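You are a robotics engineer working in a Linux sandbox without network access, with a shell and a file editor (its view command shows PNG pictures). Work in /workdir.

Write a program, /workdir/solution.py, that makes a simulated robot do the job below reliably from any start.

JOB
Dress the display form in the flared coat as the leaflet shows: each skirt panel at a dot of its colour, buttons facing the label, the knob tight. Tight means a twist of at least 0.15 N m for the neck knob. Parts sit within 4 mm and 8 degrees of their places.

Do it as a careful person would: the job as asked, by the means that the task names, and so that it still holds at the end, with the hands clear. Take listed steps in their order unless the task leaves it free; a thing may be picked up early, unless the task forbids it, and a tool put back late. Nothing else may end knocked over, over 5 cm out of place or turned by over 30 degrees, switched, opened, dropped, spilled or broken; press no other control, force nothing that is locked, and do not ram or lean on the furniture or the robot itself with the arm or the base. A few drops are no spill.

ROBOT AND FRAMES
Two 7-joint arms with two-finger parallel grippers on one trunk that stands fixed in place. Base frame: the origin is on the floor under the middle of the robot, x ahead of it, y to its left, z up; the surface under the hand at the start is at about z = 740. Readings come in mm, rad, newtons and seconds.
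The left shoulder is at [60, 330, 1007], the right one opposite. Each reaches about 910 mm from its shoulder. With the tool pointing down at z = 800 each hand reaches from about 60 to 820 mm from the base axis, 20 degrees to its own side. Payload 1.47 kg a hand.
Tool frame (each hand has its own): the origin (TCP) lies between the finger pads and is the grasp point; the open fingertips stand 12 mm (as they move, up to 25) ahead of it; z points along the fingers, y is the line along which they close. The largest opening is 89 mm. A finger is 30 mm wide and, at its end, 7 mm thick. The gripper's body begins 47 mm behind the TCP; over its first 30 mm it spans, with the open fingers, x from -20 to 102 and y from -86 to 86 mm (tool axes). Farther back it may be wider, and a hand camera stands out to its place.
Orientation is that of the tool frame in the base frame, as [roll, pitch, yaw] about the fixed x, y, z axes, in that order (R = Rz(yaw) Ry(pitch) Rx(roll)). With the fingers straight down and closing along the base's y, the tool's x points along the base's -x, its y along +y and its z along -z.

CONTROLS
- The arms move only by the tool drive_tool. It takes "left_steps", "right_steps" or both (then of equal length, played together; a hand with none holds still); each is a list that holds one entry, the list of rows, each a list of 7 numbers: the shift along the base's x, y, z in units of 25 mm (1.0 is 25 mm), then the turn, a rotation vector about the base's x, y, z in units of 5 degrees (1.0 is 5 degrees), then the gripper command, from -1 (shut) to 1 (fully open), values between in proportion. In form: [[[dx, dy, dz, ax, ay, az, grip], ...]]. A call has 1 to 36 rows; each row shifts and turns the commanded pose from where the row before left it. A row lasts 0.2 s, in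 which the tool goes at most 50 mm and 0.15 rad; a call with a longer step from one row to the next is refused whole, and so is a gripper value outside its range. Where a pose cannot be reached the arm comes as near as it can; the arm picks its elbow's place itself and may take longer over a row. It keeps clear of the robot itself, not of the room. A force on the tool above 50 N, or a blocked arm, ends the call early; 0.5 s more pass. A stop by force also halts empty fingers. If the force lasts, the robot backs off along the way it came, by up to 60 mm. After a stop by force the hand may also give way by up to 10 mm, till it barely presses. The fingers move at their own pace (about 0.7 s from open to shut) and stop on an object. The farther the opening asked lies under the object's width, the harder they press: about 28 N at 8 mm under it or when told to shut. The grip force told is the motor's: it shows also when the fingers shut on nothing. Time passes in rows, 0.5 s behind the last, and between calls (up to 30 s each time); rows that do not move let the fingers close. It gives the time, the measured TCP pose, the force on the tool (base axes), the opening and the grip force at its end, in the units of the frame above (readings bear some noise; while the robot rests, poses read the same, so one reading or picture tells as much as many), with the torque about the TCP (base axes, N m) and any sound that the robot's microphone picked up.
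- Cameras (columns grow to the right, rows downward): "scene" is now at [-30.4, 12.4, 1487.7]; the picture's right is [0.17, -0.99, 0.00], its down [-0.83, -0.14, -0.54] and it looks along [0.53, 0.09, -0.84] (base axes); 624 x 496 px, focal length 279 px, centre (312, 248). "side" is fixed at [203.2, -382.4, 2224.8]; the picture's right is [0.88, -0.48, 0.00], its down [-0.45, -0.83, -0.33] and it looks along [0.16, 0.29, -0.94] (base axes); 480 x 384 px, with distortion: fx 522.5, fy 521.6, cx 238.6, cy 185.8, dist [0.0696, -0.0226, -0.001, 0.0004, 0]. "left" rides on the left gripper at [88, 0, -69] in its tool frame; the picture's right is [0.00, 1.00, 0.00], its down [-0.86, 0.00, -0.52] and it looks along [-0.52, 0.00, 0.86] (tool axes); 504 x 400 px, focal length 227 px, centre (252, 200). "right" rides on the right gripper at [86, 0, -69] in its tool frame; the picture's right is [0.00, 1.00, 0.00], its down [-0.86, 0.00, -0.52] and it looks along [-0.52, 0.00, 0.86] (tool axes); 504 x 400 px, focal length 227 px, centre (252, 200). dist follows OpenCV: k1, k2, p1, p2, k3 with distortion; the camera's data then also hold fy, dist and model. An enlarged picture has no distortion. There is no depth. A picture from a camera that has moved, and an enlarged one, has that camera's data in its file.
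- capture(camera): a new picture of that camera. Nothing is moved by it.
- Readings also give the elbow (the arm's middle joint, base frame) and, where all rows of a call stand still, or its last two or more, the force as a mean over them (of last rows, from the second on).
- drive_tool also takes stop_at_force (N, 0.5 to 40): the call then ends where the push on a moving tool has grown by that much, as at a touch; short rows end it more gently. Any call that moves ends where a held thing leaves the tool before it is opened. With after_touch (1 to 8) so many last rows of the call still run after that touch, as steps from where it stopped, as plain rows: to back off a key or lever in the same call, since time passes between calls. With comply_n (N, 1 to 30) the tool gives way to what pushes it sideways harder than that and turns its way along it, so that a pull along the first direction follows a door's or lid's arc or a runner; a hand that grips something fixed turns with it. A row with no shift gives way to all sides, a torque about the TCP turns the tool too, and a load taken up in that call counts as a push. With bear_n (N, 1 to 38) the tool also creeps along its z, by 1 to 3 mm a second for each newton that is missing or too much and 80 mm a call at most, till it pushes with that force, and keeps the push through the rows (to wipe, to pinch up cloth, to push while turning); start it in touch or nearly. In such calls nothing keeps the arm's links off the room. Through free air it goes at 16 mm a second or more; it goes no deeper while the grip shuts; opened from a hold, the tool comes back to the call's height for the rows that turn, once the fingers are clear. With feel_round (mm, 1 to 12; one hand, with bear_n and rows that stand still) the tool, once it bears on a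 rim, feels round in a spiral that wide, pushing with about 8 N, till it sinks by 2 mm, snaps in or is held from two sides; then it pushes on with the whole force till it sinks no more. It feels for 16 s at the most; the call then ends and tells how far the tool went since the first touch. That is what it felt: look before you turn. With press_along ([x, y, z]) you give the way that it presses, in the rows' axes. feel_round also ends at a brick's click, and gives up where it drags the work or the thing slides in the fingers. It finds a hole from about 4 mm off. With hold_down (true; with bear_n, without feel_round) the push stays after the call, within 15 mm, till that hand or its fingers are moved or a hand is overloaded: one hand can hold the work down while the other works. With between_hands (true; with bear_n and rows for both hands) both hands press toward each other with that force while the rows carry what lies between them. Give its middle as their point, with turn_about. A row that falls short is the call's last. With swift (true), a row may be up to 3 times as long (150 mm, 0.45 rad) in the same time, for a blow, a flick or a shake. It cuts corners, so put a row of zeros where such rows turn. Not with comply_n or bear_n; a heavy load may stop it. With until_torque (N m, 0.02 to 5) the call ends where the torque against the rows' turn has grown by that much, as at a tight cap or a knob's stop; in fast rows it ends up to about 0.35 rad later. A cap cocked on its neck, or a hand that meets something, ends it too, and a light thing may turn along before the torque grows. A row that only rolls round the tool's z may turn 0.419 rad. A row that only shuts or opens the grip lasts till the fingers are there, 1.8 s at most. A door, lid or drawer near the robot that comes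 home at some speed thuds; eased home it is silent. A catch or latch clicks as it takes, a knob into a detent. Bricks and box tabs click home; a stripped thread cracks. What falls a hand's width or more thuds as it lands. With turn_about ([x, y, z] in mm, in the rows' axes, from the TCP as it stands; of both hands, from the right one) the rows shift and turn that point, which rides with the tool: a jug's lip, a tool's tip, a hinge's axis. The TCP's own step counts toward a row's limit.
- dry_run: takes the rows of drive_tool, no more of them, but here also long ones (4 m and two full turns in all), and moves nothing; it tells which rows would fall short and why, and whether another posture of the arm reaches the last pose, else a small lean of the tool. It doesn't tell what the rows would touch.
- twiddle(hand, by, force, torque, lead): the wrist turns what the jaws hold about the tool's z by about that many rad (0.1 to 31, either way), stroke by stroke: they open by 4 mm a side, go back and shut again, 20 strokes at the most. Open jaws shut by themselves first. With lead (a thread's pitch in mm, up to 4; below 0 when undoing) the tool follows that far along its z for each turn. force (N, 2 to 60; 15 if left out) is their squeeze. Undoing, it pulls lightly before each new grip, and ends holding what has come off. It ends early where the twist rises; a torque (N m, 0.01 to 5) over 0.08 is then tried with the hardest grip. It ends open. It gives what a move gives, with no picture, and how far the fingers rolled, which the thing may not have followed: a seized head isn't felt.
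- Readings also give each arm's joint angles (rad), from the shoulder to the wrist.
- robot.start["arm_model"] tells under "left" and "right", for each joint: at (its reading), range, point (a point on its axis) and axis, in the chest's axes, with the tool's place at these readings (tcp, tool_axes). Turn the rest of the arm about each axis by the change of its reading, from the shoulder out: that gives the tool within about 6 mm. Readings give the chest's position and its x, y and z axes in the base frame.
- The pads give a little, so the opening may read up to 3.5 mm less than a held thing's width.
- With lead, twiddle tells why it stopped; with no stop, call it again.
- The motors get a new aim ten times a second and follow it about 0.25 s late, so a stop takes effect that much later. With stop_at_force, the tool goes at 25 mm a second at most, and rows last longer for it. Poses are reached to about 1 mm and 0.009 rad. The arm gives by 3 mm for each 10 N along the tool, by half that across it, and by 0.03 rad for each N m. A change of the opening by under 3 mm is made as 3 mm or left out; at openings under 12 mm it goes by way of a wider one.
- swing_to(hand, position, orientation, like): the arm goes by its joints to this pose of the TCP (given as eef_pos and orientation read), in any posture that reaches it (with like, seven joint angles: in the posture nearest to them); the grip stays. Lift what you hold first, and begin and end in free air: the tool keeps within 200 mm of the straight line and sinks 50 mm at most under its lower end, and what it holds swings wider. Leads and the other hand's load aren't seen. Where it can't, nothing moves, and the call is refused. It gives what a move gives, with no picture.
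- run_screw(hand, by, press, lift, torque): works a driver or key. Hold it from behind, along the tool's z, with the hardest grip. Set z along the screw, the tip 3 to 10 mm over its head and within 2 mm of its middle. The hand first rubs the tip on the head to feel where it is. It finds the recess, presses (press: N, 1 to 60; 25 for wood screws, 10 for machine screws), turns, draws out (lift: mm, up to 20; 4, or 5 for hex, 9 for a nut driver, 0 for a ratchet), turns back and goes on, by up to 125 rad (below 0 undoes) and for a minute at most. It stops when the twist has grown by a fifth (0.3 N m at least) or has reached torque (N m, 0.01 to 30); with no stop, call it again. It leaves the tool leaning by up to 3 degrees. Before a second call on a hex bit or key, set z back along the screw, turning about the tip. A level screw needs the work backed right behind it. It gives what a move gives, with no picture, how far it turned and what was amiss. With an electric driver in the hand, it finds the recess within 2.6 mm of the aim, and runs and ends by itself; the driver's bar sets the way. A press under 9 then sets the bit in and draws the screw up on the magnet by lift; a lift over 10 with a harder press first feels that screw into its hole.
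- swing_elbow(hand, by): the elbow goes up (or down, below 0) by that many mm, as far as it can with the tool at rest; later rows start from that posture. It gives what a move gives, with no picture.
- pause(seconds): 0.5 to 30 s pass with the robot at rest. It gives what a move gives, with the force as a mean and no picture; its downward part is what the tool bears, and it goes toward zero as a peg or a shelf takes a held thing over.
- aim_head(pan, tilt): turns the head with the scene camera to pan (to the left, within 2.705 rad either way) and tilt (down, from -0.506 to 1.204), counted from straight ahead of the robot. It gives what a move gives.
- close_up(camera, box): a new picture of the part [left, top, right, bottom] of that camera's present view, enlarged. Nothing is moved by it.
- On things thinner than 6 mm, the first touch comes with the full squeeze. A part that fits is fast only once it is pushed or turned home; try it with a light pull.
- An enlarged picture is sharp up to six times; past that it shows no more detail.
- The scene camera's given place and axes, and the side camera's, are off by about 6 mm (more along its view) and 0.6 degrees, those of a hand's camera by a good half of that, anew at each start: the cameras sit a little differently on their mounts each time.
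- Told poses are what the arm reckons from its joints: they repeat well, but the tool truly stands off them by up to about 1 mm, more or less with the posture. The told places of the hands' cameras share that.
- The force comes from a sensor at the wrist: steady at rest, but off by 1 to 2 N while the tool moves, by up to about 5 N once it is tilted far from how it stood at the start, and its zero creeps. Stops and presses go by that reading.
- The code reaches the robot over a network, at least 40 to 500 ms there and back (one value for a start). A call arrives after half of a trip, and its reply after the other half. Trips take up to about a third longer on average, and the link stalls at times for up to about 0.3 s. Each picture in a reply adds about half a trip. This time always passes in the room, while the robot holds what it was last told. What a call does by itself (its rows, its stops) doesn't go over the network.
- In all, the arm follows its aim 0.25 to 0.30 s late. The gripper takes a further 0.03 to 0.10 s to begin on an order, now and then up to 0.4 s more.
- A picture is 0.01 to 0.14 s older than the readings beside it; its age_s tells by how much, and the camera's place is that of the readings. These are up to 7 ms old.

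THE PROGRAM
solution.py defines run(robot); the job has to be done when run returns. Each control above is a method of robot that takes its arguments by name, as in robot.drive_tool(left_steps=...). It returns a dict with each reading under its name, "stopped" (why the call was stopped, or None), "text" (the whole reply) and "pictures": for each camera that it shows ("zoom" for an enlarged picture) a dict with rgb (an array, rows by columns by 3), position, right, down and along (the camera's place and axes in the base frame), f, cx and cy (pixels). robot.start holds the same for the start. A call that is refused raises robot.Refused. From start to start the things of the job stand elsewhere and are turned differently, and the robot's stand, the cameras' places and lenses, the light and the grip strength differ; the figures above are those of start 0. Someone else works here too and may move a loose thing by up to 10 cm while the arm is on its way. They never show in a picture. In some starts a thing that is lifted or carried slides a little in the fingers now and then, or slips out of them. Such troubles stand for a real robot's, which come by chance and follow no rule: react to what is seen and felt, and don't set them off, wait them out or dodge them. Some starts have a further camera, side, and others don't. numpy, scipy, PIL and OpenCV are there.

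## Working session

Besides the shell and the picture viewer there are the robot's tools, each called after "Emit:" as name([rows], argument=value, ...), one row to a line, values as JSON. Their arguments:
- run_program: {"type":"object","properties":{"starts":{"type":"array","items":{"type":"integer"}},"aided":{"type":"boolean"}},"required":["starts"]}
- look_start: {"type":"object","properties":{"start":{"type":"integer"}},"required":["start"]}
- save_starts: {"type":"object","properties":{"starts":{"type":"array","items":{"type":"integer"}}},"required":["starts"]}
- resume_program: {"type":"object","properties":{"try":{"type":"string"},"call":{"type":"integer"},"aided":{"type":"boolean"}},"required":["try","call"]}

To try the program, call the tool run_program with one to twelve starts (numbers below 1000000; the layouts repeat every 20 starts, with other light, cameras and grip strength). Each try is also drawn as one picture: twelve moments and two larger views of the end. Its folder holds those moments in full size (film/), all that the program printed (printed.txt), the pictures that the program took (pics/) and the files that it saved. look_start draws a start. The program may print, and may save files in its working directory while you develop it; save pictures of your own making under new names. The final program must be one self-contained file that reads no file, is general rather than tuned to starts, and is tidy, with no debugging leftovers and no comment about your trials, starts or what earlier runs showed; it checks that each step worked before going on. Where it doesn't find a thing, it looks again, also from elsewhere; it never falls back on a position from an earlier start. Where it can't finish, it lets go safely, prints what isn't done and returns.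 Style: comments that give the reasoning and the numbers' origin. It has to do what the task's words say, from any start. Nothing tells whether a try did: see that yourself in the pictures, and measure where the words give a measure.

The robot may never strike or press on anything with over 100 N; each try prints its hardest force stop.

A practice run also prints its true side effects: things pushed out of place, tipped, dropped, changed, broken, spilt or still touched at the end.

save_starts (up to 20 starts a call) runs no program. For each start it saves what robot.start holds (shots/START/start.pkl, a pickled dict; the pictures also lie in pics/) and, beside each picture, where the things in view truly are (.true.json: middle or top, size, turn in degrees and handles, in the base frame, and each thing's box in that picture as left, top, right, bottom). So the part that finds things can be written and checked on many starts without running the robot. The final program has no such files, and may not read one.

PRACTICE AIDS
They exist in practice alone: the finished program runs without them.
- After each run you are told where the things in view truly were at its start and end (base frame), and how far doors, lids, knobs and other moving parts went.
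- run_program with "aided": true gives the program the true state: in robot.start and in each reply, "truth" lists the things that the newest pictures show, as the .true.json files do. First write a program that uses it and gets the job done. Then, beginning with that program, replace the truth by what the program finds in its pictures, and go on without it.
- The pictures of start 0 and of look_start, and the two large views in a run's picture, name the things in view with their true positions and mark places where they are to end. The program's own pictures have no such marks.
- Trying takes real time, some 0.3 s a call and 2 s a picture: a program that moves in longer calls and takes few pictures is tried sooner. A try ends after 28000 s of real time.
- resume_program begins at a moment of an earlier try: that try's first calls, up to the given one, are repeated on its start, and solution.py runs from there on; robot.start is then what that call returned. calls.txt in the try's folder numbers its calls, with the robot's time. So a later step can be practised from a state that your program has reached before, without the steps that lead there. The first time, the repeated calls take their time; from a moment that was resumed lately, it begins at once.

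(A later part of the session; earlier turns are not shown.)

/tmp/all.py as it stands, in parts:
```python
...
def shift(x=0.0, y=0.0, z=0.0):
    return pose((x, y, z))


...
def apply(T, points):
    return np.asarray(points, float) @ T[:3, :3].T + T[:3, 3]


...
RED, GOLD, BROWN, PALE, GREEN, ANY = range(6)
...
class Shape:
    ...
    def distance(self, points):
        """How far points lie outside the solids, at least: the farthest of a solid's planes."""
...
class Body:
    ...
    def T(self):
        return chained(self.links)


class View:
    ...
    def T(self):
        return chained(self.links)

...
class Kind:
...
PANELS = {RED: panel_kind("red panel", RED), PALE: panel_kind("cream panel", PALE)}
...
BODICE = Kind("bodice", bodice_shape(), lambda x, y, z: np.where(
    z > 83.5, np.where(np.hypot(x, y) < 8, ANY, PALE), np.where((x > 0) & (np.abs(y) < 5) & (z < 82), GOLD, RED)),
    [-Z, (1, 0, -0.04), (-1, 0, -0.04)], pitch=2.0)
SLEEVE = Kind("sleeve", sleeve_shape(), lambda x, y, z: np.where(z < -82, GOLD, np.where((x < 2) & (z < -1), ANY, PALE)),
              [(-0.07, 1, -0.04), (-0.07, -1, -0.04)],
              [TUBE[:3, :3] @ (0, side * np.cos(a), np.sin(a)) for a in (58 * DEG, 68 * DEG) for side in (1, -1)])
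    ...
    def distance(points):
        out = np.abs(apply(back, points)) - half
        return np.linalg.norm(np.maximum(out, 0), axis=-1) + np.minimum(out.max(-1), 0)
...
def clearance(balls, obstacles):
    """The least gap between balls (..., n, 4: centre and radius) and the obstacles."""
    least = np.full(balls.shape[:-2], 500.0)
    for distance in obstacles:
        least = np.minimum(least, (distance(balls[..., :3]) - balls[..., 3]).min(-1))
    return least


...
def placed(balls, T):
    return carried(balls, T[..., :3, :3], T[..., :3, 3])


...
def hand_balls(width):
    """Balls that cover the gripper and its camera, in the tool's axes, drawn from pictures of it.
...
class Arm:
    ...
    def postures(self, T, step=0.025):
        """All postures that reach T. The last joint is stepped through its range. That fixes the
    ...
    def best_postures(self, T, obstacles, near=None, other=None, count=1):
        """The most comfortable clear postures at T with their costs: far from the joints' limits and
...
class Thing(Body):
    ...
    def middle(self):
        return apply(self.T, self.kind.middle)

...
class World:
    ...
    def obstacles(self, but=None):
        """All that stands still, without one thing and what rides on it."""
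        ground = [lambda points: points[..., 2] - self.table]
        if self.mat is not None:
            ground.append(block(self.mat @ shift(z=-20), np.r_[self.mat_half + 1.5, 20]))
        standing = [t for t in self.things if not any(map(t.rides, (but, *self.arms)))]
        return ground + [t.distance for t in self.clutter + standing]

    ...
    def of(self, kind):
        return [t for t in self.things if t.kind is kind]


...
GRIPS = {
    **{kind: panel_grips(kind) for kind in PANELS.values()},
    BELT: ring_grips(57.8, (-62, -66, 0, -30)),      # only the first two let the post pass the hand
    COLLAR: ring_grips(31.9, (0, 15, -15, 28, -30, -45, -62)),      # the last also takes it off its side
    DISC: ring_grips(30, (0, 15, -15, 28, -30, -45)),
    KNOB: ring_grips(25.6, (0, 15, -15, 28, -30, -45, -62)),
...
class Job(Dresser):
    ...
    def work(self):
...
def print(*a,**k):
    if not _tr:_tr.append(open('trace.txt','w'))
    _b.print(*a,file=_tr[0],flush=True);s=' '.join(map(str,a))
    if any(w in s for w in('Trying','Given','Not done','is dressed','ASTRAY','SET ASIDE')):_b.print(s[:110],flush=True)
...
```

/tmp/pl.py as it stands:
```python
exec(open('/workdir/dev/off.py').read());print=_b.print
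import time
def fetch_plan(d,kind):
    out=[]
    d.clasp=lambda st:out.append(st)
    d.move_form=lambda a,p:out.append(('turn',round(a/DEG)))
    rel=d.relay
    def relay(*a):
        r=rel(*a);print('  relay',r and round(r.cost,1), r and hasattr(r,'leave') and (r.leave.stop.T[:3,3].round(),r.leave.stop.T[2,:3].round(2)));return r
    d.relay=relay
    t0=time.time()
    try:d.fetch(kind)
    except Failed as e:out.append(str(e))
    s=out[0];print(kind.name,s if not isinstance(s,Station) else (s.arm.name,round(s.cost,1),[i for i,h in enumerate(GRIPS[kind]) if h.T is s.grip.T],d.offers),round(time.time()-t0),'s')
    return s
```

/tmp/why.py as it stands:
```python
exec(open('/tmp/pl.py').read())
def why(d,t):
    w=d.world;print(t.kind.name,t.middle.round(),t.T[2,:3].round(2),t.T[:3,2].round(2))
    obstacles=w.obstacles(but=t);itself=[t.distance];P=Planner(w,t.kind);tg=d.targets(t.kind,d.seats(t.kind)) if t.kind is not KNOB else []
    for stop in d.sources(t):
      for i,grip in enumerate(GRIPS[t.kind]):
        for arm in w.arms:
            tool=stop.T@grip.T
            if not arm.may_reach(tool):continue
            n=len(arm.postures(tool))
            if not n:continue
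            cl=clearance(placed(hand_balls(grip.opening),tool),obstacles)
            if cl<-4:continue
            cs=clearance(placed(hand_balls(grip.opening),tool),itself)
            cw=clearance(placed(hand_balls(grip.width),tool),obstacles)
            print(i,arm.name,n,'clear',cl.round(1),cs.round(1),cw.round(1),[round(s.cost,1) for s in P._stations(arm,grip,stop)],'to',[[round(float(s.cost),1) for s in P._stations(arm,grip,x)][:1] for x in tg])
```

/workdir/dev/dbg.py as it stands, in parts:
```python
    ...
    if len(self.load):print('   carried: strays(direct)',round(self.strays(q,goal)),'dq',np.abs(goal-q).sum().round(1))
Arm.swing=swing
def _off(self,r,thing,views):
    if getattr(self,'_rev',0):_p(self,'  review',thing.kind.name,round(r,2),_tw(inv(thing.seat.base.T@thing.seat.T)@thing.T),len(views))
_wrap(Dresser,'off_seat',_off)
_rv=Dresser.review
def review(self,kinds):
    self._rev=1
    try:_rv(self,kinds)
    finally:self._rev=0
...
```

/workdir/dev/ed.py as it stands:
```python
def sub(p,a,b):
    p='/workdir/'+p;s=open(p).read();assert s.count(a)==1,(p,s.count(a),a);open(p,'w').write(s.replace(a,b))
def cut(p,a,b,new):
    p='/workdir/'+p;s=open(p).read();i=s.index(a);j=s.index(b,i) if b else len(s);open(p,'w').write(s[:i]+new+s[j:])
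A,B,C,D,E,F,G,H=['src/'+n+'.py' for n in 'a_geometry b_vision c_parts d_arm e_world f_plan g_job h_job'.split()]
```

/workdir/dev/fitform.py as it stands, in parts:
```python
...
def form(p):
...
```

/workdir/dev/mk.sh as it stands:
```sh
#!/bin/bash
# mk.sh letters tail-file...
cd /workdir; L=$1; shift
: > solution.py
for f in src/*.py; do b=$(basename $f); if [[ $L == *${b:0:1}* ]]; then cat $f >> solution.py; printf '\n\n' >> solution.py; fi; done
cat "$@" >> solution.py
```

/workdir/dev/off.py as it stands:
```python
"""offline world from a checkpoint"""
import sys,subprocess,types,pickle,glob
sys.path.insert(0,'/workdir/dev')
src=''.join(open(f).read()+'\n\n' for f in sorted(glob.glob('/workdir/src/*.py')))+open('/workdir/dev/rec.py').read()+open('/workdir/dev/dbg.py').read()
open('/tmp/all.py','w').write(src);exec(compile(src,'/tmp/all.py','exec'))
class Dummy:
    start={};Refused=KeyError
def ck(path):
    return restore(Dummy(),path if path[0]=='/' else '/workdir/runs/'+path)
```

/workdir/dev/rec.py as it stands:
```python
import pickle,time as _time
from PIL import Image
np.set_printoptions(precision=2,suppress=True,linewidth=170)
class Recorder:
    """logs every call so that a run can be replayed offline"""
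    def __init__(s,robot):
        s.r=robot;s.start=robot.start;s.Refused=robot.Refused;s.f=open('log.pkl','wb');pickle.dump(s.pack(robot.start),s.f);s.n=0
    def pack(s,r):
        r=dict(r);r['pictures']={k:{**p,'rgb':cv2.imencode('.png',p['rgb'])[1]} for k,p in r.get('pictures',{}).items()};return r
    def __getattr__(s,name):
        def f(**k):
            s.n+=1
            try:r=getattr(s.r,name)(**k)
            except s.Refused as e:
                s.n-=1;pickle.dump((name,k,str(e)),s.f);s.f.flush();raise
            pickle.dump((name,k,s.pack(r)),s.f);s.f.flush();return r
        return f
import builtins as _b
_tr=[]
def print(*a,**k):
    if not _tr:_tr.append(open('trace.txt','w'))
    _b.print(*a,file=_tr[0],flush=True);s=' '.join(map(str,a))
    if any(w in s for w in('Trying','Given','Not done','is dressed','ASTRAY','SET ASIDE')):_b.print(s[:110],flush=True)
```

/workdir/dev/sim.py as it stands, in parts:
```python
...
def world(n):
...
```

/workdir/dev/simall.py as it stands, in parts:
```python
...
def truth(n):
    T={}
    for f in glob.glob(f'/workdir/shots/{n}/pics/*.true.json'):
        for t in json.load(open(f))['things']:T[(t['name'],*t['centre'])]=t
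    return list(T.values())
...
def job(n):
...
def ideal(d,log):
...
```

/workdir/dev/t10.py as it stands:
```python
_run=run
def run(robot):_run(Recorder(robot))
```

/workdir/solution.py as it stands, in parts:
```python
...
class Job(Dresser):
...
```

```bash
cd /workdir; cat > /tmp/t15.py <<'E'
import sys
sys.argv=sys.argv[:1]
exec(open('/workdir/dev/simall.py').read().split("if __name__")[0])
exec(open('/tmp/why.py').read().split('\n',1)[1])
d,F=job(15);log=[];ideal(d,log)
try:d.work()
except Failed as e:log.append('FAILED '+str(e))
print(*log)
t=d.world.of(BODICE)[0]
why(d,t)
print([x for x in truth(15) if 'bod' in x['name']])
E
python3 /tmp/t15.py; grep -E "bodice" runs/*start115/trace.txt runs/*start95/trace.txt | cut -c1-250 | head -40
```

```text
Looking again: the bodice has gone astray.
reL0 reL0 reL1 turn144 reL0 reL0 turn-144 crL0 crR0 crL0 crR0 turn-72 crR0 turn72 beR0 FAILED no plan bodice
bodice [792. 435. 768.] [-1.   -0.    0.04] [-0.99 -0.1   0.04]
6 left 66 clear -3.8 1.8 -3.8 [] to [[]]
[{'name': 'coat bodice', 'centre': [792.0, 435.0, 767.0], 'size': [80.0, 55.0, 100.0], 'yaw': 96.0, 'tilt': 88, 'foot_top_z': [726.0, 809.0]}]
runs/028_start115/trace.txt:[38] second look bodice 0.64 [871. 512. 768.] [-1.    0.06  0.02] -> None [] 0
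runs/028_start115/trace.txt:[38] second look bodice 0.58 [739. 423. 776.] [-0.97 -0.24 -0.08] -> None [] 0
runs/028_start115/trace.txt:[55] second look bodice 0.85 [792. 435. 767.] [-0.94  0.34  0.05] -> (array([793., 435., 767.]), array([-0.94,  0.35,  0.05])) [] 0
runs/028_start115/trace.txt:[472 907s] refit bodice 1.0 2 moved [-1.1  1.1 -0.5  0.1  0.5  0.3]
runs/028_start115/trace.txt:[475 916s] take bodice left True cost 0.2 grip [48] w 78.7 F [0.3 0.6 0.6]
runs/028_start115/trace.txt:[478 918s] refit bodice 0.94 2 moved [-0.1 -0.3 -0.2 -0.5  0.6 -0.5]
runs/028_start115/trace.txt:[482 944s] refit bodice 0.91 1 moved [ 1.  -0.   0.1  0.  -0.6  0. ]
runs/028_start115/trace.txt:[486 952s] LAID bodice [ 428. -126.  776.] None
runs/028_start115/trace.txt:[494 966s] refit bodice 0.98 2 moved [ 0.  -9.  -0.5  0.8 -0.2 18.9]
runs/028_start115/trace.txt:[494 966s] take bodice right False cost 0.2 grip [28] w 38.4 F [ 1.2 -1.1  0.3]
runs/028_start115/trace.txt:[498 969s] refit bodice 0.98 2 moved [-0.1 -0.2  0.2  0.  -0.   1.1]
runs/028_start115/trace.txt:[501 976s] take bodice right True cost 0.5 grip [28] w 22.1 F [ 1.2 -1.3  0.4]
runs/028_start115/trace.txt:[504 978s] refit bodice 0.97 2 moved [ 0.2  0.8 -0.2  0.4  0.1 -0. ]
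runs/028_start115/trace.txt:[510 1008s] refit bodice 0.96 1 moved [ 0.6 -0.  -0.   0.1 -0.2 -0.1]
runs/028_start115/trace.txt:[514 1015s] LAID bodice [ 428. -127.  799.] None
runs/028_start115/trace.txt:[523 1031s] refit bodice 0.95 2 moved [-0.9 -0.1 -0.2  0.1  0.3  0.3]
runs/028_start115/trace.txt:[526 1037s] take bodice left True cost 0.0 grip [0] w 22.1 F [0.2 0.5 0.4]
runs/028_start115/trace.txt:[529 1040s] refit bodice 0.91 2 moved [ 0.5  0.6  0.5  0.6 -0.2  0.1]
runs/028_start115/trace.txt:[535 1050s] refit bodice 0.93 2 moved [ 0.1 -0.2 -0.1 -0.1 -0.1 -0. ]
runs/028_start115/trace.txt:[538 1053s] refit bodice 0.92 2 moved [ 0.1 -0.   0.  -0.  -0.  -0. ]
runs/028_start115/trace.txt:[543 1068s] refit bodice 0.92 2 moved [ 0.1 -0.1  0.1 -0.  -0.  -0.1]
runs/028_start115/trace.txt:[547 1071s] refit bodice 0.96 2 moved [ 0.7 -0.  -2.6 -0.1 -0.2 -0. ]
runs/028_start115/trace.txt:[547 1071s] INSPECT bodice True [ 0.5 -0.3 -0.3 -0.  -0.3 -0.1] form [559.2  59.4 765.3] 179.9
runs/028_start115/trace.txt:[607 1161s]   review bodice 0.15 [ 0.4 -0.3 -0.3 -0.1 -0.1 -0.8] 3
runs/026_start95/trace.txt:[42] second look bodice 0.73 [793. 435. 766.] [ 0.95 -0.3   0.04] -> (array([791., 435., 767.]), array([ 0.93, -0.37,  0.04])) [] 0
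runs/026_start95/trace.txt:Looking again: the bodice has gone astray.
runs/026_start95/trace.txt:[438 844s] ASTRAY bodice [791. 435. 767.] None
runs/026_start95/trace.txt:[445] second look bodice 0.93 [791. 435. 764.] [-0.94  0.34  0.04] -> (array([791., 436., 766.]), array([-0.94,  0.34,  0.04])) [np.float64(0.94)] 10
runs/026_start95/trace.txt:[445 859s] FOUND bodice [791. 436. 766.] up [-0.94  0.34  0.04]
runs/026_start95/trace.txt:Looking again: the bodice has gone astray.
runs/026_start95/trace.txt:[445 859s] ASTRAY bodice [791. 436. 766.] None
runs/026_start95/trace.txt:[449] second look bodice 0.95 [792. 436. 763.] [-0.95  0.31  0.02] -> (array([791., 436., 766.]), array([-0.92,  0.38,  0.04])) [np.float64(0.94)] 10
runs/026_start95/trace.txt:[449 868s] FOUND bodice [791. 436. 766.] up [-0.92  0.38  0.04]
runs/026_start95/trace.txt:Looking again: the bodice has gone astray.
runs/026_start95/trace.txt:[449 868s] ASTRAY bodice [791. 436. 766.] None
runs/026_start95/trace.txt:[453] second look bodice 0.63 [854. 604. 789.] [ 0.01 -0.    1.  ] -> None [np.float64(0.4)] 58
runs/026_start95/trace.txt:[455] second look bodice 0.61 [792. 435. 763.] [ 0.95 -0.3   0.02] -> (array([791., 435., 766.]), array([-0.93,  0.38,  0.04])) [np.float64(0.94)] 10
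runs/026_start95/trace.txt:[455 885s] FOUND bodice [791. 435. 766.] up [-0.93  0.38  0.04]
runs/026_start95/trace.txt:Looking again: the bodice has gone astray.
runs/026_start95/trace.txt:[455 885s] ASTRAY bodice [791. 435. 766.] None
```

```bash
cd /workdir; ls runs/028_start115/ck* runs/026_start95/ck* runs/007_start15/ck* | tr '\n' ' '; cat > /tmp/t15b.py <<'E'
exec(open('/tmp/why.py').read())
for c in sys.argv[1:]:
    d=ck(c);t=d.world.of(BODICE)[0]
    for s in d.world.clutter:print([h.mean((0,1)).round() for h in s.hoops], s.distance(apply(t.T,BODICE.skin)).min())
    why(d,t);fetch_plan(d,BODICE)
E
python3 /tmp/t15b.py 026_start95/ck0445.pkl 026_start95/ck0449.pkl
```

```text
runs/026_start95/ck0068.pkl runs/026_start95/ck0092.pkl runs/026_start95/ck0119.pkl runs/026_start95/ck0167.pkl runs/026_start95/ck0197.pkl runs/026_start95/ck0211.pkl runs/026_start95/ck0254.pkl runs/026_start95/ck0283.pkl runs/026_start95/ck0306.pkl runs/026_start95/ck0340.pkl runs/026_start95/ck0382.pkl runs/026_start95/ck0395.pkl runs/026_start95/ck0438.pkl runs/026_start95/ck0445.pkl runs/026_start95/ck0449.pkl runs/026_start95/ck0455.pkl runs/026_start95/ck0459.pkl runs/026_start95/ck0463.pkl runs/026_start95/ck0467.pkl runs/026_start95/ck0471.pkl runs/026_start95/ck0475.pkl runs/026_start95/ck0479.pkl runs/026_start95/ck0483.pkl runs/026_start95/ck0487.pkl runs/026_start95/ck0491.pkl runs/026_start95/ck0495.pkl runs/026_start95/ck0499.pkl runs/026_start95/ck0503.pkl runs/026_start95/ck0507.pkl runs/026_start95/ck0511.pkl runs/028_start115/ck0086.pkl runs/028_start115/ck0110.pkl runs/028_start115/ck0137.pkl runs/028_start115/ck0191.pkl runs/028_start115/ck0215.pkl runs/028_start115/ck0226.pkl runs/028_start115/ck0271.pkl runs/028_start115/ck0300.pkl runs/028_start115/ck0322.pkl runs/028_start115/ck0354.pkl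 runs/028_start115/ck0404.pkl runs/028_start115/ck0419.pkl runs/028_start115/ck0465.pkl runs/028_start115/ck0486.pkl runs/028_start115/ck0514.pkl runs/028_start115/ck0547.pkl runs/028_start115/ck0572.pkl runs/028_start115/ck0597.pkl runs/028_start115/ck0607.pkl runs/028_start115/ck0631.pkl runs/028_start115/ck0669.pkl runs/028_start115/ck0705.pkl runs/028_start115/ck0719.pkl [array([872., 562., 777.])] 2.4683732522659767
[array([854.,  87., 859.])] 45.892457167774865
bodice [791. 436. 766.] [-0.94  0.34  0.04] [1.   0.09 0.04]
48 left 87 clear 4.0 5.9 2.3 [np.float64(0.2), np.float64(0.5), np.float64(0.7)] to [[]]
49 left 159 clear 3.9 5.7 2.7 [] to [[]]
51 left 105 clear 4.0 5.9 2.3 [np.float64(0.2), np.float64(0.3), np.float64(0.7)] to [[]]
52 left 181 clear 3.9 6.9 2.7 [np.float64(0.8), np.float64(1.1), np.float64(1.4)] to [[]]
53 left 675 clear 3.2 7.0 2.7 [] to [[]]
60 left 95 clear 4.3 6.3 2.7 [] to [[]]
61 left 353 clear -1.6 7.7 -1.6 [] to [[]]
63 left 118 clear 4.3 6.3 2.7 [np.float64(0.0), np.float64(0.1), np.float64(0.5)] to [[]]
64 left 349 clear 4.0 7.7 3.0 [] to [[]]
72 left 87 clear 9.7 7.4 8.0 [np.float64(0.1), np.float64(0.3), np.float64(0.7)] to [[]]
73 left 160 clear 9.5 7.9 8.3 [] to [[]]
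75 left 107 clear 9.7 7.4 8.0 [np.float64(0.1), np.float64(0.3), np.float64(0.4)] to [[]]
76 left 179 clear 9.5 7.9 8.3 [np.float64(0.5), np.float64(0.8), np.float64(1.1)] to [[]]
77 left 683 clear 8.8 7.8 8.3 [] to [[]]
84 left 95 clear 8.5 8.2 8.3 [] to [[]]
85 left 347 clear -1.6 9.2 -1.6 [] to [[]]
87 left 114 clear 9.9 8.2 8.3 [np.float64(0.0), np.float64(0.1), np.float64(0.3)] to [[]]
88 left 345 clear 9.7 9.2 8.6 [np.float64(1.3), np.float64(1.3), np.float64(1.4)] to [[]]
  relay 30.5 (array([393., -91., 774.]), array([-1.  ,  0.  ,  0.04]))
bodice ('left', np.float64(0.2), [48], 0) 42 s
[array([872., 562., 777.])] 3.4189678903439074
[array([854.,  87., 859.])] 46.453164134292365
bodice [791. 436. 766.] [-0.92  0.38  0.04] [1.   0.09 0.04]
48 left 85 clear 2.8 5.9 1.3 [np.float64(0.2), np.float64(0.4), np.float64(1.1)] to [[]]
49 left 164 clear 2.6 5.7 1.7 [] to [[]]
51 left 112 clear 2.8 5.9 1.3 [np.float64(0.2), np.float64(0.3), np.float64(0.4)] to [[]]
52 left 186 clear 2.6 6.9 1.7 [np.float64(0.7), np.float64(0.8), np.float64(0.9)] to [[]]
53 left 681 clear 1.9 7.0 1.7 [] to [[]]
60 left 97 clear 3.0 6.3 1.7 [] to [[]]
61 left 352 clear -1.6 7.7 -1.6 [] to [[]]
63 left 121 clear 3.0 6.3 1.7 [np.float64(0.0), np.float64(0.1), np.float64(0.5)] to [[]]
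64 left 354 clear 2.7 7.7 2.0 [] to [[]]
72 left 86 clear 8.3 7.4 6.9 [np.float64(0.2), np.float64(0.4), np.float64(0.9)] to [[]]
73 left 165 clear 8.1 7.9 7.2 [] to [[]]
75 left 112 clear 8.3 7.4 6.9 [np.float64(0.2), np.float64(0.4), np.float64(0.4)] to [[]]
76 left 182 clear 8.1 7.9 7.2 [np.float64(0.4), np.float64(0.6), np.float64(1.8)] to [[]]
77 left 686 clear 7.4 7.8 7.2 [] to [[]]
84 left 97 clear 8.5 8.2 7.2 [] to [[]]
85 left 355 clear -1.7 9.2 -1.7 [] to [[]]
87 left 121 clear 8.5 8.2 7.2 [np.float64(0.0), np.float64(0.2), np.float64(0.3)] to [[]]
88 left 349 clear 8.3 9.2 7.6 [np.float64(1.4), np.float64(1.4), np.float64(1.5)] to [[]]
  relay 30.5 (array([393., -91., 774.]), array([-1.  ,  0.  ,  0.04]))
bodice ('left', np.float64(0.2), [48], 0) 45 sls: cannot access 'runs/007_start15/ck*': No such file or directory
```

```bash
cd /workdir; cat > /tmp/t_a.py <<'E'
exec(open('/tmp/why.py').read())
K={'r':PANELS[RED],'c':PANELS[PALE],'s':SLEEVE}
for c in sys.argv[1:]:
    c,k=c.split(':');d=ck(c);t=d.world.things[-1];t.strayed=True;print('=====',c)
    why(d,t);fetch_plan(d,K[k])
E
(python3 /tmp/t_a.py 031_start2/ck0241.pkl:r 031_start16/ck0638.pkl:s > /tmp/o1.txt 2>&1 &); ls runs/031_start4/ck05* runs/031_start2/ck02* runs/031_start16/ck06*; python3 /tmp/t_a.py 031_start4/ck0516.pkl:s | sed 's/np.float64//g'; sleep 20; cat /tmp/o1.txt | sed 's/np.float64//g'
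```

```text
runs/031_start16/ck0608.pkl
runs/031_start16/ck0633.pkl
runs/031_start16/ck0638.pkl
runs/031_start16/ck0639.pkl
runs/031_start16/ck0643.pkl
runs/031_start16/ck0644.pkl
runs/031_start16/ck0648.pkl
runs/031_start16/ck0649.pkl
runs/031_start16/ck0653.pkl
runs/031_start16/ck0654.pkl
runs/031_start16/ck0658.pkl
runs/031_start16/ck0659.pkl
runs/031_start16/ck0663.pkl
runs/031_start16/ck0664.pkl
runs/031_start16/ck0668.pkl
runs/031_start16/ck0669.pkl
runs/031_start16/ck0673.pkl
runs/031_start16/ck0674.pkl
runs/031_start16/ck0678.pkl
runs/031_start16/ck0679.pkl
runs/031_start16/ck0683.pkl
runs/031_start16/ck0684.pkl
runs/031_start16/ck0688.pkl
runs/031_start16/ck0689.pkl
runs/031_start16/ck0693.pkl
runs/031_start16/ck0694.pkl
runs/031_start16/ck0698.pkl
runs/031_start16/ck0699.pkl
runs/031_start2/ck0203.pkl
runs/031_start2/ck0209.pkl
runs/031_start2/ck0236.pkl
runs/031_start2/ck0241.pkl
runs/031_start2/ck0242.pkl
runs/031_start2/ck0246.pkl
runs/031_start2/ck0247.pkl
runs/031_start2/ck0251.pkl
runs/031_start2/ck0252.pkl
runs/031_start2/ck0256.pkl
runs/031_start2/ck0257.pkl
runs/031_start2/ck0261.pkl
runs/031_start2/ck0262.pkl
runs/031_start2/ck0266.pkl
runs/031_start2/ck0267.pkl
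runs/031_start2/ck0271.pkl
runs/031_start2/ck0272.pkl
runs/031_start2/ck0276.pkl
runs/031_start2/ck0277.pkl
runs/031_start2/ck0281.pkl
runs/031_start2/ck0282.pkl
runs/031_start2/ck0286.pkl
runs/031_start2/ck0287.pkl
runs/031_start2/ck0291.pkl
runs/031_start2/ck0292.pkl
runs/031_start2/ck0296.pkl
runs/031_start2/ck0297.pkl
runs/031_start4/ck0506.pkl
runs/031_start4/ck0516.pkl
runs/031_start4/ck0542.pkl
===== 031_start4/ck0516.pkl
sleeve [711. -85. 759.] [0.1  0.99 0.06] [0.98 0.2  0.06]
8 left 87 clear -0.8 4.0 0.1 [] to [[], [2.0]]
8 right 87 clear -0.8 4.0 0.1 [] to [[], [0.2]]
13 right 88 clear 2.1 4.1 2.3 [(0.0), (0.2), (0.4)] to [[], [0.0]]
15 left 96 clear 3.4 4.3 3.7 [] to [[], [0.9]]
15 right 254 clear 3.4 4.3 3.7 [(0.5), (0.5), (0.8)] to [[], [0.9]]
16 left 138 clear -1.1 4.2 -1.1 [] to [[], []]
16 right 662 clear -1.1 4.2 -1.1 [] to [[], []]
20 right 337 clear -2.9 4.2 -1.2 [] to [[], []]
21 left 109 clear -2.7 4.3 -0.9 [] to [[], []]
21 right 601 clear -2.7 4.3 -0.9 [] to [[], []]
54 right 57 clear 2.1 4.1 2.3 [(0.1), (0.6), (2.4)] to [[], [0.0]]
55 left 95 clear 3.5 4.3 3.8 [] to [[], []]
55 right 293 clear 3.5 4.3 3.8 [(0.4), (0.4), (1.3)] to [[], []]
60 right 398 clear -2.8 4.2 -1.1 [] to [[], []]
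sleeve ('right', (0.2), [13], 2) 0 s
===== 031_start2/ck0241.pkl
red panel [414. 173. 761.] [-0.92 -0.   -0.39] [-0.3  -0.87 -0.39]
14 left 278 clear 3.8 7.9 2.5 [(0.0), (0.0), (0.0)] to [[], [], [], [], []]
14 right 398 clear 3.8 7.9 2.5 [(0.0), (0.0), (0.0)] to [[], [], [], [], []]
15 left 278 clear 3.7 8.0 2.2 [(0.0), (0.0), (0.0)] to [[], [], [], [], []]
15 right 264 clear 3.7 8.0 2.2 [(0.0), (0.0), (0.1)] to [[], [], [], [], []]
16 left 245 clear 3.5 8.7 2.5 [(0.0), (0.5), (0.6)] to [[], [], [], [], []]
16 right 565 clear 3.5 8.7 2.5 [(0.0), (0.0), (0.1)] to [[], [], [], [], []]
17 left 214 clear 2.9 8.8 2.2 [(0.7), (1.0), (2.6)] to [[], [], [], [], []]
17 right 501 clear 2.9 8.8 2.2 [(0.7), (0.8), (1.3)] to [[], [], [], [], []]
  relay 10.6 (array([410., 313., 848.]), array([0.29, 0.  , 0.96]))
red panel ('right', (0.7), [17], 0) 8 s
===== 031_start16/ck0638.pkl
sleeve [775. 265. 755.] [0.46 0.88 0.11] [0.41 0.91 0.11]
5 left 88 clear -1.3 4.0 0.0 [] to [[], []]
10 left 90 clear 4.3 4.2 3.4 [] to [[], []]
11 left 111 clear 5.2 4.3 3.9 [] to [[], []]
46 left 87 clear -1.3 4.0 0.0 [] to [[], []]
  relay None None
sleeve the sleeve has gone astray 0 s
```

```bash
cd /workdir; cat > /tmp/t_b.py <<'E'
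exec(open('/tmp/why.py').read())
d=ck('031_start16/ck0638.pkl');w=d.world;t=w.things[-1];arm=w.arms[0];obs=w.obstacles(but=t)
print(w.mat[:3,3],w.mat_half,w.form.T[:3,3],[(x.kind.name,x.middle.round()) for x in w.things if x.carrier is None])
for i,g in enumerate(GRIPS[SLEEVE]):
    tool=t.T@g.T
    n=len(arm.postures(tool))
    if not n:continue
    B=placed(hand_balls(g.opening),tool)
    cl=[round(float(clearance(B,[o])),1) for o in obs]
    print(i,n,tool[:3,2].round(2),'min',min(cl),'obs',int(np.argmin(cl)),'best',len(arm.best_postures(tool,obs,other=Arm.REST)),'up',len(arm.postures(shift(z=45)@tool)),'back',len(arm.postures(tool@shift(z=-45))))
E
python3 /tmp/t_b.py
```

```text
[588.75  83.75 748.83] [177.25 412.25] [608.96 110.46 764.76] [('form', array([609., 110., 884.])), ('sleeve stand', array([670., 474., 808.])), ('collar', array([ 543., -278.,  755.])), ('neck disc', array([ 702., -318.,  753.])), ('knob', array([ 707., -249.,  762.])), ('sleeve', array([775., 265., 755.]))]
0 611 [ 0.83 -0.32 -0.46] min -24.6 obs 1 best 1 up 637 back 609
1 148 [ 0.51 -0.73 -0.45] min -22.8 obs 1 best 0 up 153 back 153
2 63 [ 0.22 -0.9  -0.38] min -26.5 obs 1 best 0 up 79 back 66
5 88 [ 0.07 -0.52 -0.85] min -1.3 obs 1 best 1 up 92 back 91
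10 90 [ 0.16  0.43 -0.89] min 4.3 obs 1 best 0 up 97 back 96
11 111 [ 0.33  0.65 -0.68] min 5.2 obs 1 best 0 up 116 back 118
12 111 [ 0.45  0.78 -0.44] min -23.7 obs 10 best 0 up 118 back 112
17 68 [ 0.3   0.87 -0.39] min -8.0 obs 4 best 0 up 75 back 71
23 70 [ 0.51 -0.84  0.17] min -63.0 obs 1 best 0 up 87 back 66
26 49 [ 0.63 -0.43  0.64] min -127.9 obs 0 best 0 up 60 back 44
28 72 [ 0.8  -0.04  0.59] min -123.7 obs 0 best 0 up 85 back 74
29 68 [0.83 0.29 0.47] min -106.6 obs 0 best 0 up 78 back 67
30 64 [0.78 0.54 0.33] min -97.5 obs 0 best 0 up 79 back 70
34 29 [0.65 0.4  0.64] min -135.9 obs 0 best 0 up 53 back 28
35 44 [0.66 0.61 0.44] min -131.2 obs 0 best 0 up 62 back 41
41 610 [ 0.83 -0.32 -0.46] min -24.6 obs 1 best 1 up 637 back 606
42 108 [ 0.51 -0.73 -0.45] min -22.8 obs 1 best 0 up 108 back 114
43 30 [ 0.22 -0.9  -0.38] min -26.5 obs 1 best 0 up 38 back 31
46 87 [ 0.07 -0.52 -0.85] min -1.3 obs 1 best 1 up 97 back 90
50 96 [ 0.19  0.47 -0.86] min -8.1 obs 21 best 0 up 97 back 98
64 69 [ 0.51 -0.84  0.17] min -63.0 obs 1 best 0 up 87 back 70
67 45 [ 0.63 -0.43  0.64] min -127.9 obs 0 best 0 up 62 back 42
68 72 [0.82 0.01 0.58] min -121.9 obs 0 best 0 up 86 back 73
```

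```bash
cd /workdir; cat > dev/c1.py <<'E'
SEED=0
PLANS={0:{'red panel':2,'cream panel':2},2:{'red panel':2,'cream panel':2},4:{'sleeve':2,'collar':1},10:{'neck disc':1,'knob':1,'collar':1},12:{'cream panel':2,'bodice':1,'sleeve':1},16:{'red panel':2,'knob':1}}
E
python3 - <<'E'
exec(open('/workdir/dev/ed.py').read())
sub('dev/chaos.py',"Arm.swing=swing\n","""Arm.swing=swing
_sa=Job.set_aside
def set_aside(self,t):
    self._aside=1
    try:_sa(self,t)
    finally:self._aside=0
Job.set_aside=set_aside
""")
E
dev/mk.sh abcdefgh dev/rec.py dev/dbg.py dev/c1.py dev/chaos.py dev/t10.py; python3 -m py_compile solution.py
```

```text
(no output)
```

Emit:
run_program(starts=[0,2,4,10,12,16], aided=true)

```text
start 0: the program ran to its end; ended at 1334 s after 709 calls; force stops 0; side effects: none; picture: runs/032_start0/film.png
truly, at the start (base frame, mm): skirt panel middle [358.0, 323.0, 755.0], turned 180.0 degrees; skirt panel middle [424.0, 323.0, 755.0], turned 180.0 degrees; skirt panel middle [490.0, 323.0, 755.0], turned 180.0 degrees; skirt panel middle [556.0, 323.0, 755.0], turned 180.0 degrees; skirt panel middle [622.0, 323.0, 755.0], turned 180.0 degrees; skirt panel middle [358.0, -103.0, 755.0], turned 0.0 degrees; skirt panel middle [424.0, -103.0, 755.0], turned 0.0 degrees; skirt panel middle [490.0, -103.0, 755.0], turned 0.0 degrees; skirt panel middle [556.0, -103.0, 755.0], turned 0.0 degrees; skirt panel middle [622.0, -103.0, 755.0], turned 0.0 degrees; coat sleeve middle [570.0, 507.0, 816.0], turned 90.0 degrees; coat sleeve middle [570.0, 443.0, 816.0], turned -90.0 degrees; waist belt middle [320.0, -313.0, 754.0], turned -35.0 degrees; coat bodice middle [337.0, 472.0, 799.0], turned 92.0 degrees; stand collar middle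 [644.0, -308.0, 755.0], turned -28.0 degrees; neck disc middle [530.0, -305.0, 753.0], turned -5.0 degrees
truly, at the end (base frame, mm): skirt panel middle [495.0, 160.0, 830.0], turned -162.0 degrees; skirt panel middle [496.0, 60.0, 830.0], turned -18.0 degrees; skirt panel middle [554.0, 141.0, 830.0], turned 126.0 degrees; skirt panel middle [554.0, 80.0, 830.0], turned 54.0 degrees; skirt panel middle [459.0, 109.0, 830.0], turned -90.0 degrees; skirt panel middle [528.0, 60.0, 830.0], turned 18.0 degrees; skirt panel middle [564.0, 111.0, 830.0], turned 90.0 degrees; skirt panel middle [528.0, 160.0, 830.0], turned 162.0 degrees; skirt panel middle [469.0, 79.0, 830.0], turned -54.0 degrees; skirt panel middle [468.0, 141.0, 830.0], turned -126.0 degrees; coat sleeve middle [512.0, 160.0, 941.0], turned 90.0 degrees; coat sleeve middle [513.0, 61.0, 941.0], turned -90.0 degrees; waist belt middle [512.0, 110.0, 898.0], turned 142.0 degrees; coat bodice middle [512.0, 110.0, 954.0], turned -90.0 degrees; stand collar middle [513.0, 110.0, 993.0], turned 1.0 degrees; neck disc middle [512.0, 110.0, 1008.0], turned 58.0 degrees
Trying again: chaos drop.
[60 139s] ASTRAY red panel [477. 300. 855.] left
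Trying again: chaos drop.
[108 211s] SET ASIDE red panel
[108 211s] ASTRAY red panel [496. 362. 983.] left
Trying again: chaos drop.
[307 542s] ASTRAY cream panel [495. -45. 830.] left
Trying again: chaos drop.
[364 638s] SET ASIDE cream panel
[364 638s] ASTRAY cream panel [383. -92. 813.] right
The form is dressed and the knob is tight.

start 2: the program ran to its end; ended at 808 s after 402 calls; force stops 0; side effects: none; picture: runs/032_start2/film.png
truly, at the start (base frame, mm): skirt panel middle [408.0, 323.0, 755.0], turned 180.0 degrees; skirt panel middle [474.0, 323.0, 755.0], turned 180.0 degrees; skirt panel middle [540.0, 323.0, 755.0], turned 180.0 degrees; skirt panel middle [606.0, 323.0, 755.0], turned 180.0 degrees; skirt panel middle [672.0, 323.0, 755.0], turned 180.0 degrees; skirt panel middle [408.0, -103.0, 755.0], turned 0.0 degrees; skirt panel middle [474.0, -103.0, 755.0], turned 0.0 degrees; skirt panel middle [540.0, -103.0, 755.0], turned 0.0 degrees; skirt panel middle [606.0, -103.0, 755.0], turned 0.0 degrees; skirt panel middle [672.0, -103.0, 755.0], turned 0.0 degrees; coat sleeve middle [620.0, 507.0, 816.0], turned 90.0 degrees; coat sleeve middle [620.0, 443.0, 816.0], turned -90.0 degrees; waist belt middle [582.0, -321.0, 755.0], turned 51.0 degrees; coat bodice middle [500.0, 464.0, 799.0], turned -34.0 degrees; stand collar middle [352.0, -191.0, 752.0], turned 8.0 degrees; neck disc middle [366.0, -259.0, 753.0], turned -15.0 degrees
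truly, at the end (base frame, mm): skirt panel middle [544.0, 62.0, 830.0], turned -18.0 degrees; skirt panel middle [572.0, 264.0, 760.0], turned 42.0 degrees; skirt panel middle [603.0, 141.0, 830.0], turned 126.0 degrees; skirt panel middle [602.0, 80.0, 830.0], turned 54.0 degrees; skirt panel middle [544.0, 161.0, 830.0], turned -162.0 degrees; skirt panel middle [408.0, -103.0, 755.0], turned 0.0 degrees; skirt panel middle [474.0, -103.0, 755.0], turned 0.0 degrees; skirt panel middle [540.0, -103.0, 755.0], turned 0.0 degrees; skirt panel middle [606.0, -103.0, 755.0], turned 0.0 degrees; skirt panel middle [672.0, -103.0, 755.0], turned 0.0 degrees; coat sleeve middle [620.0, 506.0, 815.0], turned 90.0 degrees; coat sleeve middle [620.0, 443.0, 815.0], turned -90.0 degrees; waist belt middle [582.0, -321.0, 755.0], turned 51.0 degrees; coat bodice middle [500.0, 464.0, 799.0], turned -34.0 degrees; stand collar middle [352.0, -191.0, 752.0], turned 8.0 degrees; neck disc middle [366.0, -259.0, 753.0], turned -15.0 degrees
Trying again: chaos drop.
[54 127s] ASTRAY red panel [466. 138. 852.] left
Trying again: chaos drop.
[147 294s] SET ASIDE red panel
[147 294s] ASTRAY red panel [541. 266. 942.] left
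[166 343s] ASTRAY red panel [571. 237. 767.] None
Trying again: the red panel is not to be made out in the hand.
[282 541s] ASTRAY red panel [571. 236. 767.] None
[296 568s] ASTRAY red panel [572. 264. 760.] None
[301 579s] ASTRAY red panel [572. 264. 760.] None
[306 591s] ASTRAY red panel [572. 264. 760.] None
[311 602s] ASTRAY red panel [572. 264. 760.] None
[316 614s] ASTRAY red panel [572. 264. 760.] None
[321 625s] ASTRAY red panel [572. 264. 760.] None
[326 636s] ASTRAY red panel [572. 264. 760.] None
[331 648s] ASTRAY red panel [572. 264. 760.] None
[336 660s] ASTRAY red panel [572. 264. 760.] None
[341 672s] ASTRAY red panel [572. 264. 760.] None
[346 683s] ASTRAY red panel [572. 264. 760.] None
[351 696s] ASTRAY red panel [572. 264. 759.] None
[356 708s] ASTRAY red panel [572. 264. 760.] None
[361 720s] ASTRAY red panel [572. 264. 760.] None
[366 732s] ASTRAY red panel [572. 264. 760.] None
[371 744s] ASTRAY red panel [572. 264. 760.] None
[376 756s] ASTRAY red panel [572. 264. 760.] None
[381 768s] ASTRAY red panel [572. 264. 760.] None
[386 779s] ASTRAY red panel [572. 264. 760.] None
[391 790s] ASTRAY red panel [572. 264. 760.] None
Given up: it does not come right.
Not done: 1 x red panel, 5 x cream panel, 1 x belt, 1 x bodice, 2 x sleeve, 1 x collar, 1 x neck disc, 1 x kno

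start 4: the program ran to its end; ended at 1646 s after 699 calls; force stops 0; side effects: none; picture: runs/032_start4/film.png
truly, at the start (base frame, mm): skirt panel middle [458.0, 223.0, 755.0], turned 180.0 degrees; skirt panel middle [524.0, 223.0, 755.0], turned 180.0 degrees; skirt panel middle [590.0, 223.0, 755.0], turned 180.0 degrees; skirt panel middle [656.0, 223.0, 755.0], turned 180.0 degrees; skirt panel middle [722.0, 223.0, 755.0], turned 180.0 degrees; skirt panel middle [458.0, -203.0, 755.0], turned 0.0 degrees; skirt panel middle [524.0, -203.0, 755.0], turned 0.0 degrees; skirt panel middle [590.0, -203.0, 755.0], turned 0.0 degrees; skirt panel middle [656.0, -203.0, 755.0], turned 0.0 degrees; skirt panel middle [722.0, -203.0, 755.0], turned 0.0 degrees; coat sleeve middle [670.0, 407.0, 816.0], turned 90.0 degrees; coat sleeve middle [670.0, 343.0, 816.0], turned -90.0 degrees; waist belt middle [535.0, -373.0, 755.0], turned -143.0 degrees; coat bodice middle [505.0, 405.0, 799.0], turned 14.0 degrees; stand collar middle [669.0, -420.0, 755.0], turned -151.0 degrees; neck disc middle [613.0, -415.0, 753.0], turned -169.0 degrees
truly, at the end (base frame, mm): skirt panel middle [564.0, 76.0, 830.0], turned -162.0 degrees; skirt panel middle [565.0, -24.0, 830.0], turned -18.0 degrees; skirt panel middle [623.0, 57.0, 830.0], turned 126.0 degrees; skirt panel middle [623.0, -5.0, 830.0], turned 54.0 degrees; skirt panel middle [528.0, 26.0, 830.0], turned -90.0 degrees; skirt panel middle [538.0, -4.0, 830.0], turned -54.0 degrees; skirt panel middle [597.0, -24.0, 830.0], turned 18.0 degrees; skirt panel middle [597.0, 76.0, 830.0], turned 162.0 degrees; skirt panel middle [538.0, 57.0, 830.0], turned -126.0 degrees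; skirt panel middle [633.0, 26.0, 830.0], turned 90.0 degrees; coat sleeve middle [670.0, 406.0, 815.0], turned 90.0 degrees; coat sleeve middle [604.0, -52.0, 816.0], turned -98.0 degrees; waist belt middle [580.0, 26.0, 898.0], turned -113.0 degrees; coat bodice middle [580.0, 26.0, 954.0], turned -90.0 degrees; stand collar middle [669.0, -420.0, 755.0], turned -151.0 degrees; neck disc middle [613.0, -415.0, 753.0], turned -169.0 degrees
Trying again: chaos drop.
[520 1039s] ASTRAY sleeve [ 604.  -57. 1005.] left
Given up: the sleeve is not to be found again.
Not done: 2 x sleeve, 1 x collar, 1 x neck disc, 1 x knob.

start 10: the program ran to its end; ended at 1290 s after 748 calls; force stops 0; side effects: form neck on the floor; picture: runs/032_start10/film.png
truly, at the start (base frame, mm): skirt panel middle [408.0, 373.0, 755.0], turned 180.0 degrees; skirt panel middle [474.0, 373.0, 755.0], turned 180.0 degrees; skirt panel middle [540.0, 373.0, 755.0], turned 180.0 degrees; skirt panel middle [606.0, 373.0, 755.0], turned 180.0 degrees; skirt panel middle [672.0, 373.0, 755.0], turned 180.0 degrees; skirt panel middle [408.0, -53.0, 755.0], turned 0.0 degrees; skirt panel middle [474.0, -53.0, 755.0], turned 0.0 degrees; skirt panel middle [540.0, -53.0, 755.0], turned 0.0 degrees; skirt panel middle [606.0, -53.0, 755.0], turned 0.0 degrees; skirt panel middle [672.0, -53.0, 755.0], turned 0.0 degrees; coat sleeve middle [620.0, 557.0, 816.0], turned 90.0 degrees; coat sleeve middle [620.0, 493.0, 816.0], turned -90.0 degrees; waist belt middle [564.0, -286.0, 754.0], turned 52.0 degrees; coat bodice middle [454.0, 582.0, 799.0], turned -168.0 degrees; stand collar middle [401.0, -219.0, 755.0], turned -61.0 degrees; neck disc middle [565.0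, -196.0, 753.0], turned -105.0 degrees
truly, at the end (base frame, mm): skirt panel middle [509.0, 160.0, 830.0], turned -90.0 degrees; skirt panel middle [545.0, 110.0, 830.0], turned -18.0 degrees; skirt panel middle [604.0, 129.0, 830.0], turned 54.0 degrees; skirt panel middle [604.0, 191.0, 830.0], turned 126.0 degrees; skirt panel middle [545.0, 210.0, 830.0], turned -162.0 degrees; skirt panel middle [577.0, 210.0, 830.0], turned 162.0 degrees; skirt panel middle [519.0, 191.0, 830.0], turned -126.0 degrees; skirt panel middle [614.0, 160.0, 830.0], turned 90.0 degrees; skirt panel middle [519.0, 129.0, 830.0], turned -54.0 degrees; skirt panel middle [577.0, 110.0, 830.0], turned 18.0 degrees; coat sleeve middle [562.0, 210.0, 941.0], turned 90.0 degrees; coat sleeve middle [563.0, 111.0, 941.0], turned -90.0 degrees; waist belt middle [562.0, 160.0, 898.0], turned -158.0 degrees; coat bodice middle [562.0, 160.0, 954.0], turned -90.0 degrees; stand collar middle [562.0, 161.0, 993.0], turned -37.0 degrees; neck disc middle [-2689.0, -2307.0, 4.0], turned 74.0 degrees
Trying again: chaos drop.
[575 987s] ASTRAY collar [ 546.   16. 1063.] left
[632 1077s] ASTRAY neck disc [ 566. -196.  753.] None
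Trying again: chaos drop.
[650 1106s] ASTRAY neck disc [ 623. -233.  961.] right
Given up: the neck disc is not to be found again.
Not done: 1 x neck disc, 1 x knob.

start 12: the program ran to its end; ended at 1268 s after 410 calls; force stops 0; side effects: form gore on the floor; picture: runs/032_start12/film.png
truly, at the start (base frame, mm): skirt panel middle [358.0, 173.0, 755.0], turned 180.0 degrees; skirt panel middle [424.0, 173.0, 755.0], turned 180.0 degrees; skirt panel middle [490.0, 173.0, 755.0], turned 180.0 degrees; skirt panel middle [556.0, 173.0, 755.0], turned 180.0 degrees; skirt panel middle [622.0, 173.0, 755.0], turned 180.0 degrees; skirt panel middle [358.0, -253.0, 755.0], turned 0.0 degrees; skirt panel middle [424.0, -253.0, 755.0], turned 0.0 degrees; skirt panel middle [490.0, -253.0, 755.0], turned 0.0 degrees; skirt panel middle [556.0, -253.0, 755.0], turned 0.0 degrees; skirt panel middle [622.0, -253.0, 755.0], turned 0.0 degrees; coat sleeve middle [570.0, 357.0, 816.0], turned 90.0 degrees; coat sleeve middle [570.0, 293.0, 816.0], turned -90.0 degrees; waist belt middle [315.0, -400.0, 755.0], turned -109.0 degrees; coat bodice middle [459.0, 336.0, 799.0], turned -175.0 degrees; stand collar middle [624.0, -478.0, 755.0], turned 19.0 degrees; neck disc middle [356.0, -478.0, 753.0], turned 0.0 degrees
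truly, at the end (base frame, mm): skirt panel middle [457.0, -40.0, 830.0], turned -90.0 degrees; skirt panel middle [494.0, 10.0, 830.0], turned -162.0 degrees; skirt panel middle [494.0, -90.0, 830.0], turned -18.0 degrees; skirt panel middle [552.0, -10.0, 830.0], turned 126.0 degrees; skirt panel middle [552.0, -71.0, 830.0], turned 54.0 degrees; skirt panel middle [254.0, 187.0, 6.0], turned 161.0 degrees; skirt panel middle [424.0, -253.0, 755.0], turned 0.0 degrees; skirt panel middle [490.0, -253.0, 755.0], turned 0.0 degrees; skirt panel middle [556.0, -253.0, 755.0], turned 0.0 degrees; skirt panel middle [622.0, -253.0, 755.0], turned 0.0 degrees; coat sleeve middle [570.0, 357.0, 816.0], turned 90.0 degrees; coat sleeve middle [570.0, 293.0, 816.0], turned -90.0 degrees; waist belt middle [315.0, -400.0, 755.0], turned -109.0 degrees; coat bodice middle [459.0, 336.0, 799.0], turned -175.0 degrees; stand collar middle [624.0, -478.0, 755.0], turned 19.0 degrees; neck disc middle [356.0, -478.0, 753.0], turned 0.0 degrees
Trying again: chaos drop.
[224 407s] ASTRAY cream panel [320.  35. 933.] left
Given up: the cream panel is not to be found again.
Not done: 5 x cream panel, 1 x belt, 1 x bodice, 2 x sleeve, 1 x collar, 1 x neck disc, 1 x knob.

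start 16: the program ran to its end; ended at 1619 s after 736 calls; force stops 0; side effects: none; picture: runs/032_start16/film.png
truly, at the start (base frame, mm): skirt panel middle [458.0, 323.0, 755.0], turned 180.0 degrees; skirt panel middle [524.0, 323.0, 755.0], turned 180.0 degrees; skirt panel middle [590.0, 323.0, 755.0], turned 180.0 degrees; skirt panel middle [656.0, 323.0, 755.0], turned 180.0 degrees; skirt panel middle [722.0, 323.0, 755.0], turned 180.0 degrees; skirt panel middle [458.0, -103.0, 755.0], turned 0.0 degrees; skirt panel middle [524.0, -103.0, 755.0], turned 0.0 degrees; skirt panel middle [590.0, -103.0, 755.0], turned 0.0 degrees; skirt panel middle [656.0, -103.0, 755.0], turned 0.0 degrees; skirt panel middle [722.0, -103.0, 755.0], turned 0.0 degrees; coat sleeve middle [670.0, 507.0, 816.0], turned 90.0 degrees; coat sleeve middle [670.0, 443.0, 816.0], turned -90.0 degrees; waist belt middle [463.0, -283.0, 755.0], turned 51.0 degrees; coat bodice middle [600.0, 474.0, 799.0], turned -61.0 degrees; stand collar middle [544.0, -278.0, 755.0], turned -167.0 degrees; neck disc middle [703.0, -318.0, 753.0], turned -34.0 degrees
truly, at the end (base frame, mm): skirt panel middle [594.0, 60.0, 830.0], turned -18.0 degrees; skirt panel middle [652.0, 141.0, 830.0], turned 126.0 degrees; skirt panel middle [652.0, 80.0, 830.0], turned 54.0 degrees; skirt panel middle [558.0, 111.0, 830.0], turned -90.0 degrees; skirt panel middle [595.0, 160.0, 830.0], turned -162.0 degrees; skirt panel middle [662.0, 110.0, 830.0], turned 90.0 degrees; skirt panel middle [568.0, 141.0, 830.0], turned -126.0 degrees; skirt panel middle [626.0, 161.0, 830.0], turned 162.0 degrees; skirt panel middle [567.0, 80.0, 830.0], turned -54.0 degrees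; skirt panel middle [625.0, 60.0, 830.0], turned 18.0 degrees; coat sleeve middle [609.0, 160.0, 941.0], turned 91.0 degrees; coat sleeve middle [610.0, 61.0, 941.0], turned -89.0 degrees; waist belt middle [610.0, 109.0, 898.0], turned 22.0 degrees; coat bodice middle [610.0, 111.0, 954.0], turned -89.0 degrees; stand collar middle [610.0, 111.0, 993.0], turned 103.0 degrees; neck disc middle [609.0, 111.0, 1008.0], turned -4.0 degrees
Trying again: chaos drop.
[52 140s] ASTRAY red panel [712. 310. 898.] left
Trying again: chaos drop.
[97 212s] SET ASIDE red panel
[97 212s] ASTRAY red panel [552. 311. 893.] left
Trying again: chaos drop.
[660 1329s] ASTRAY knob [ 618. -144.  807.] right
The form is dressed and the knob is tight.
```

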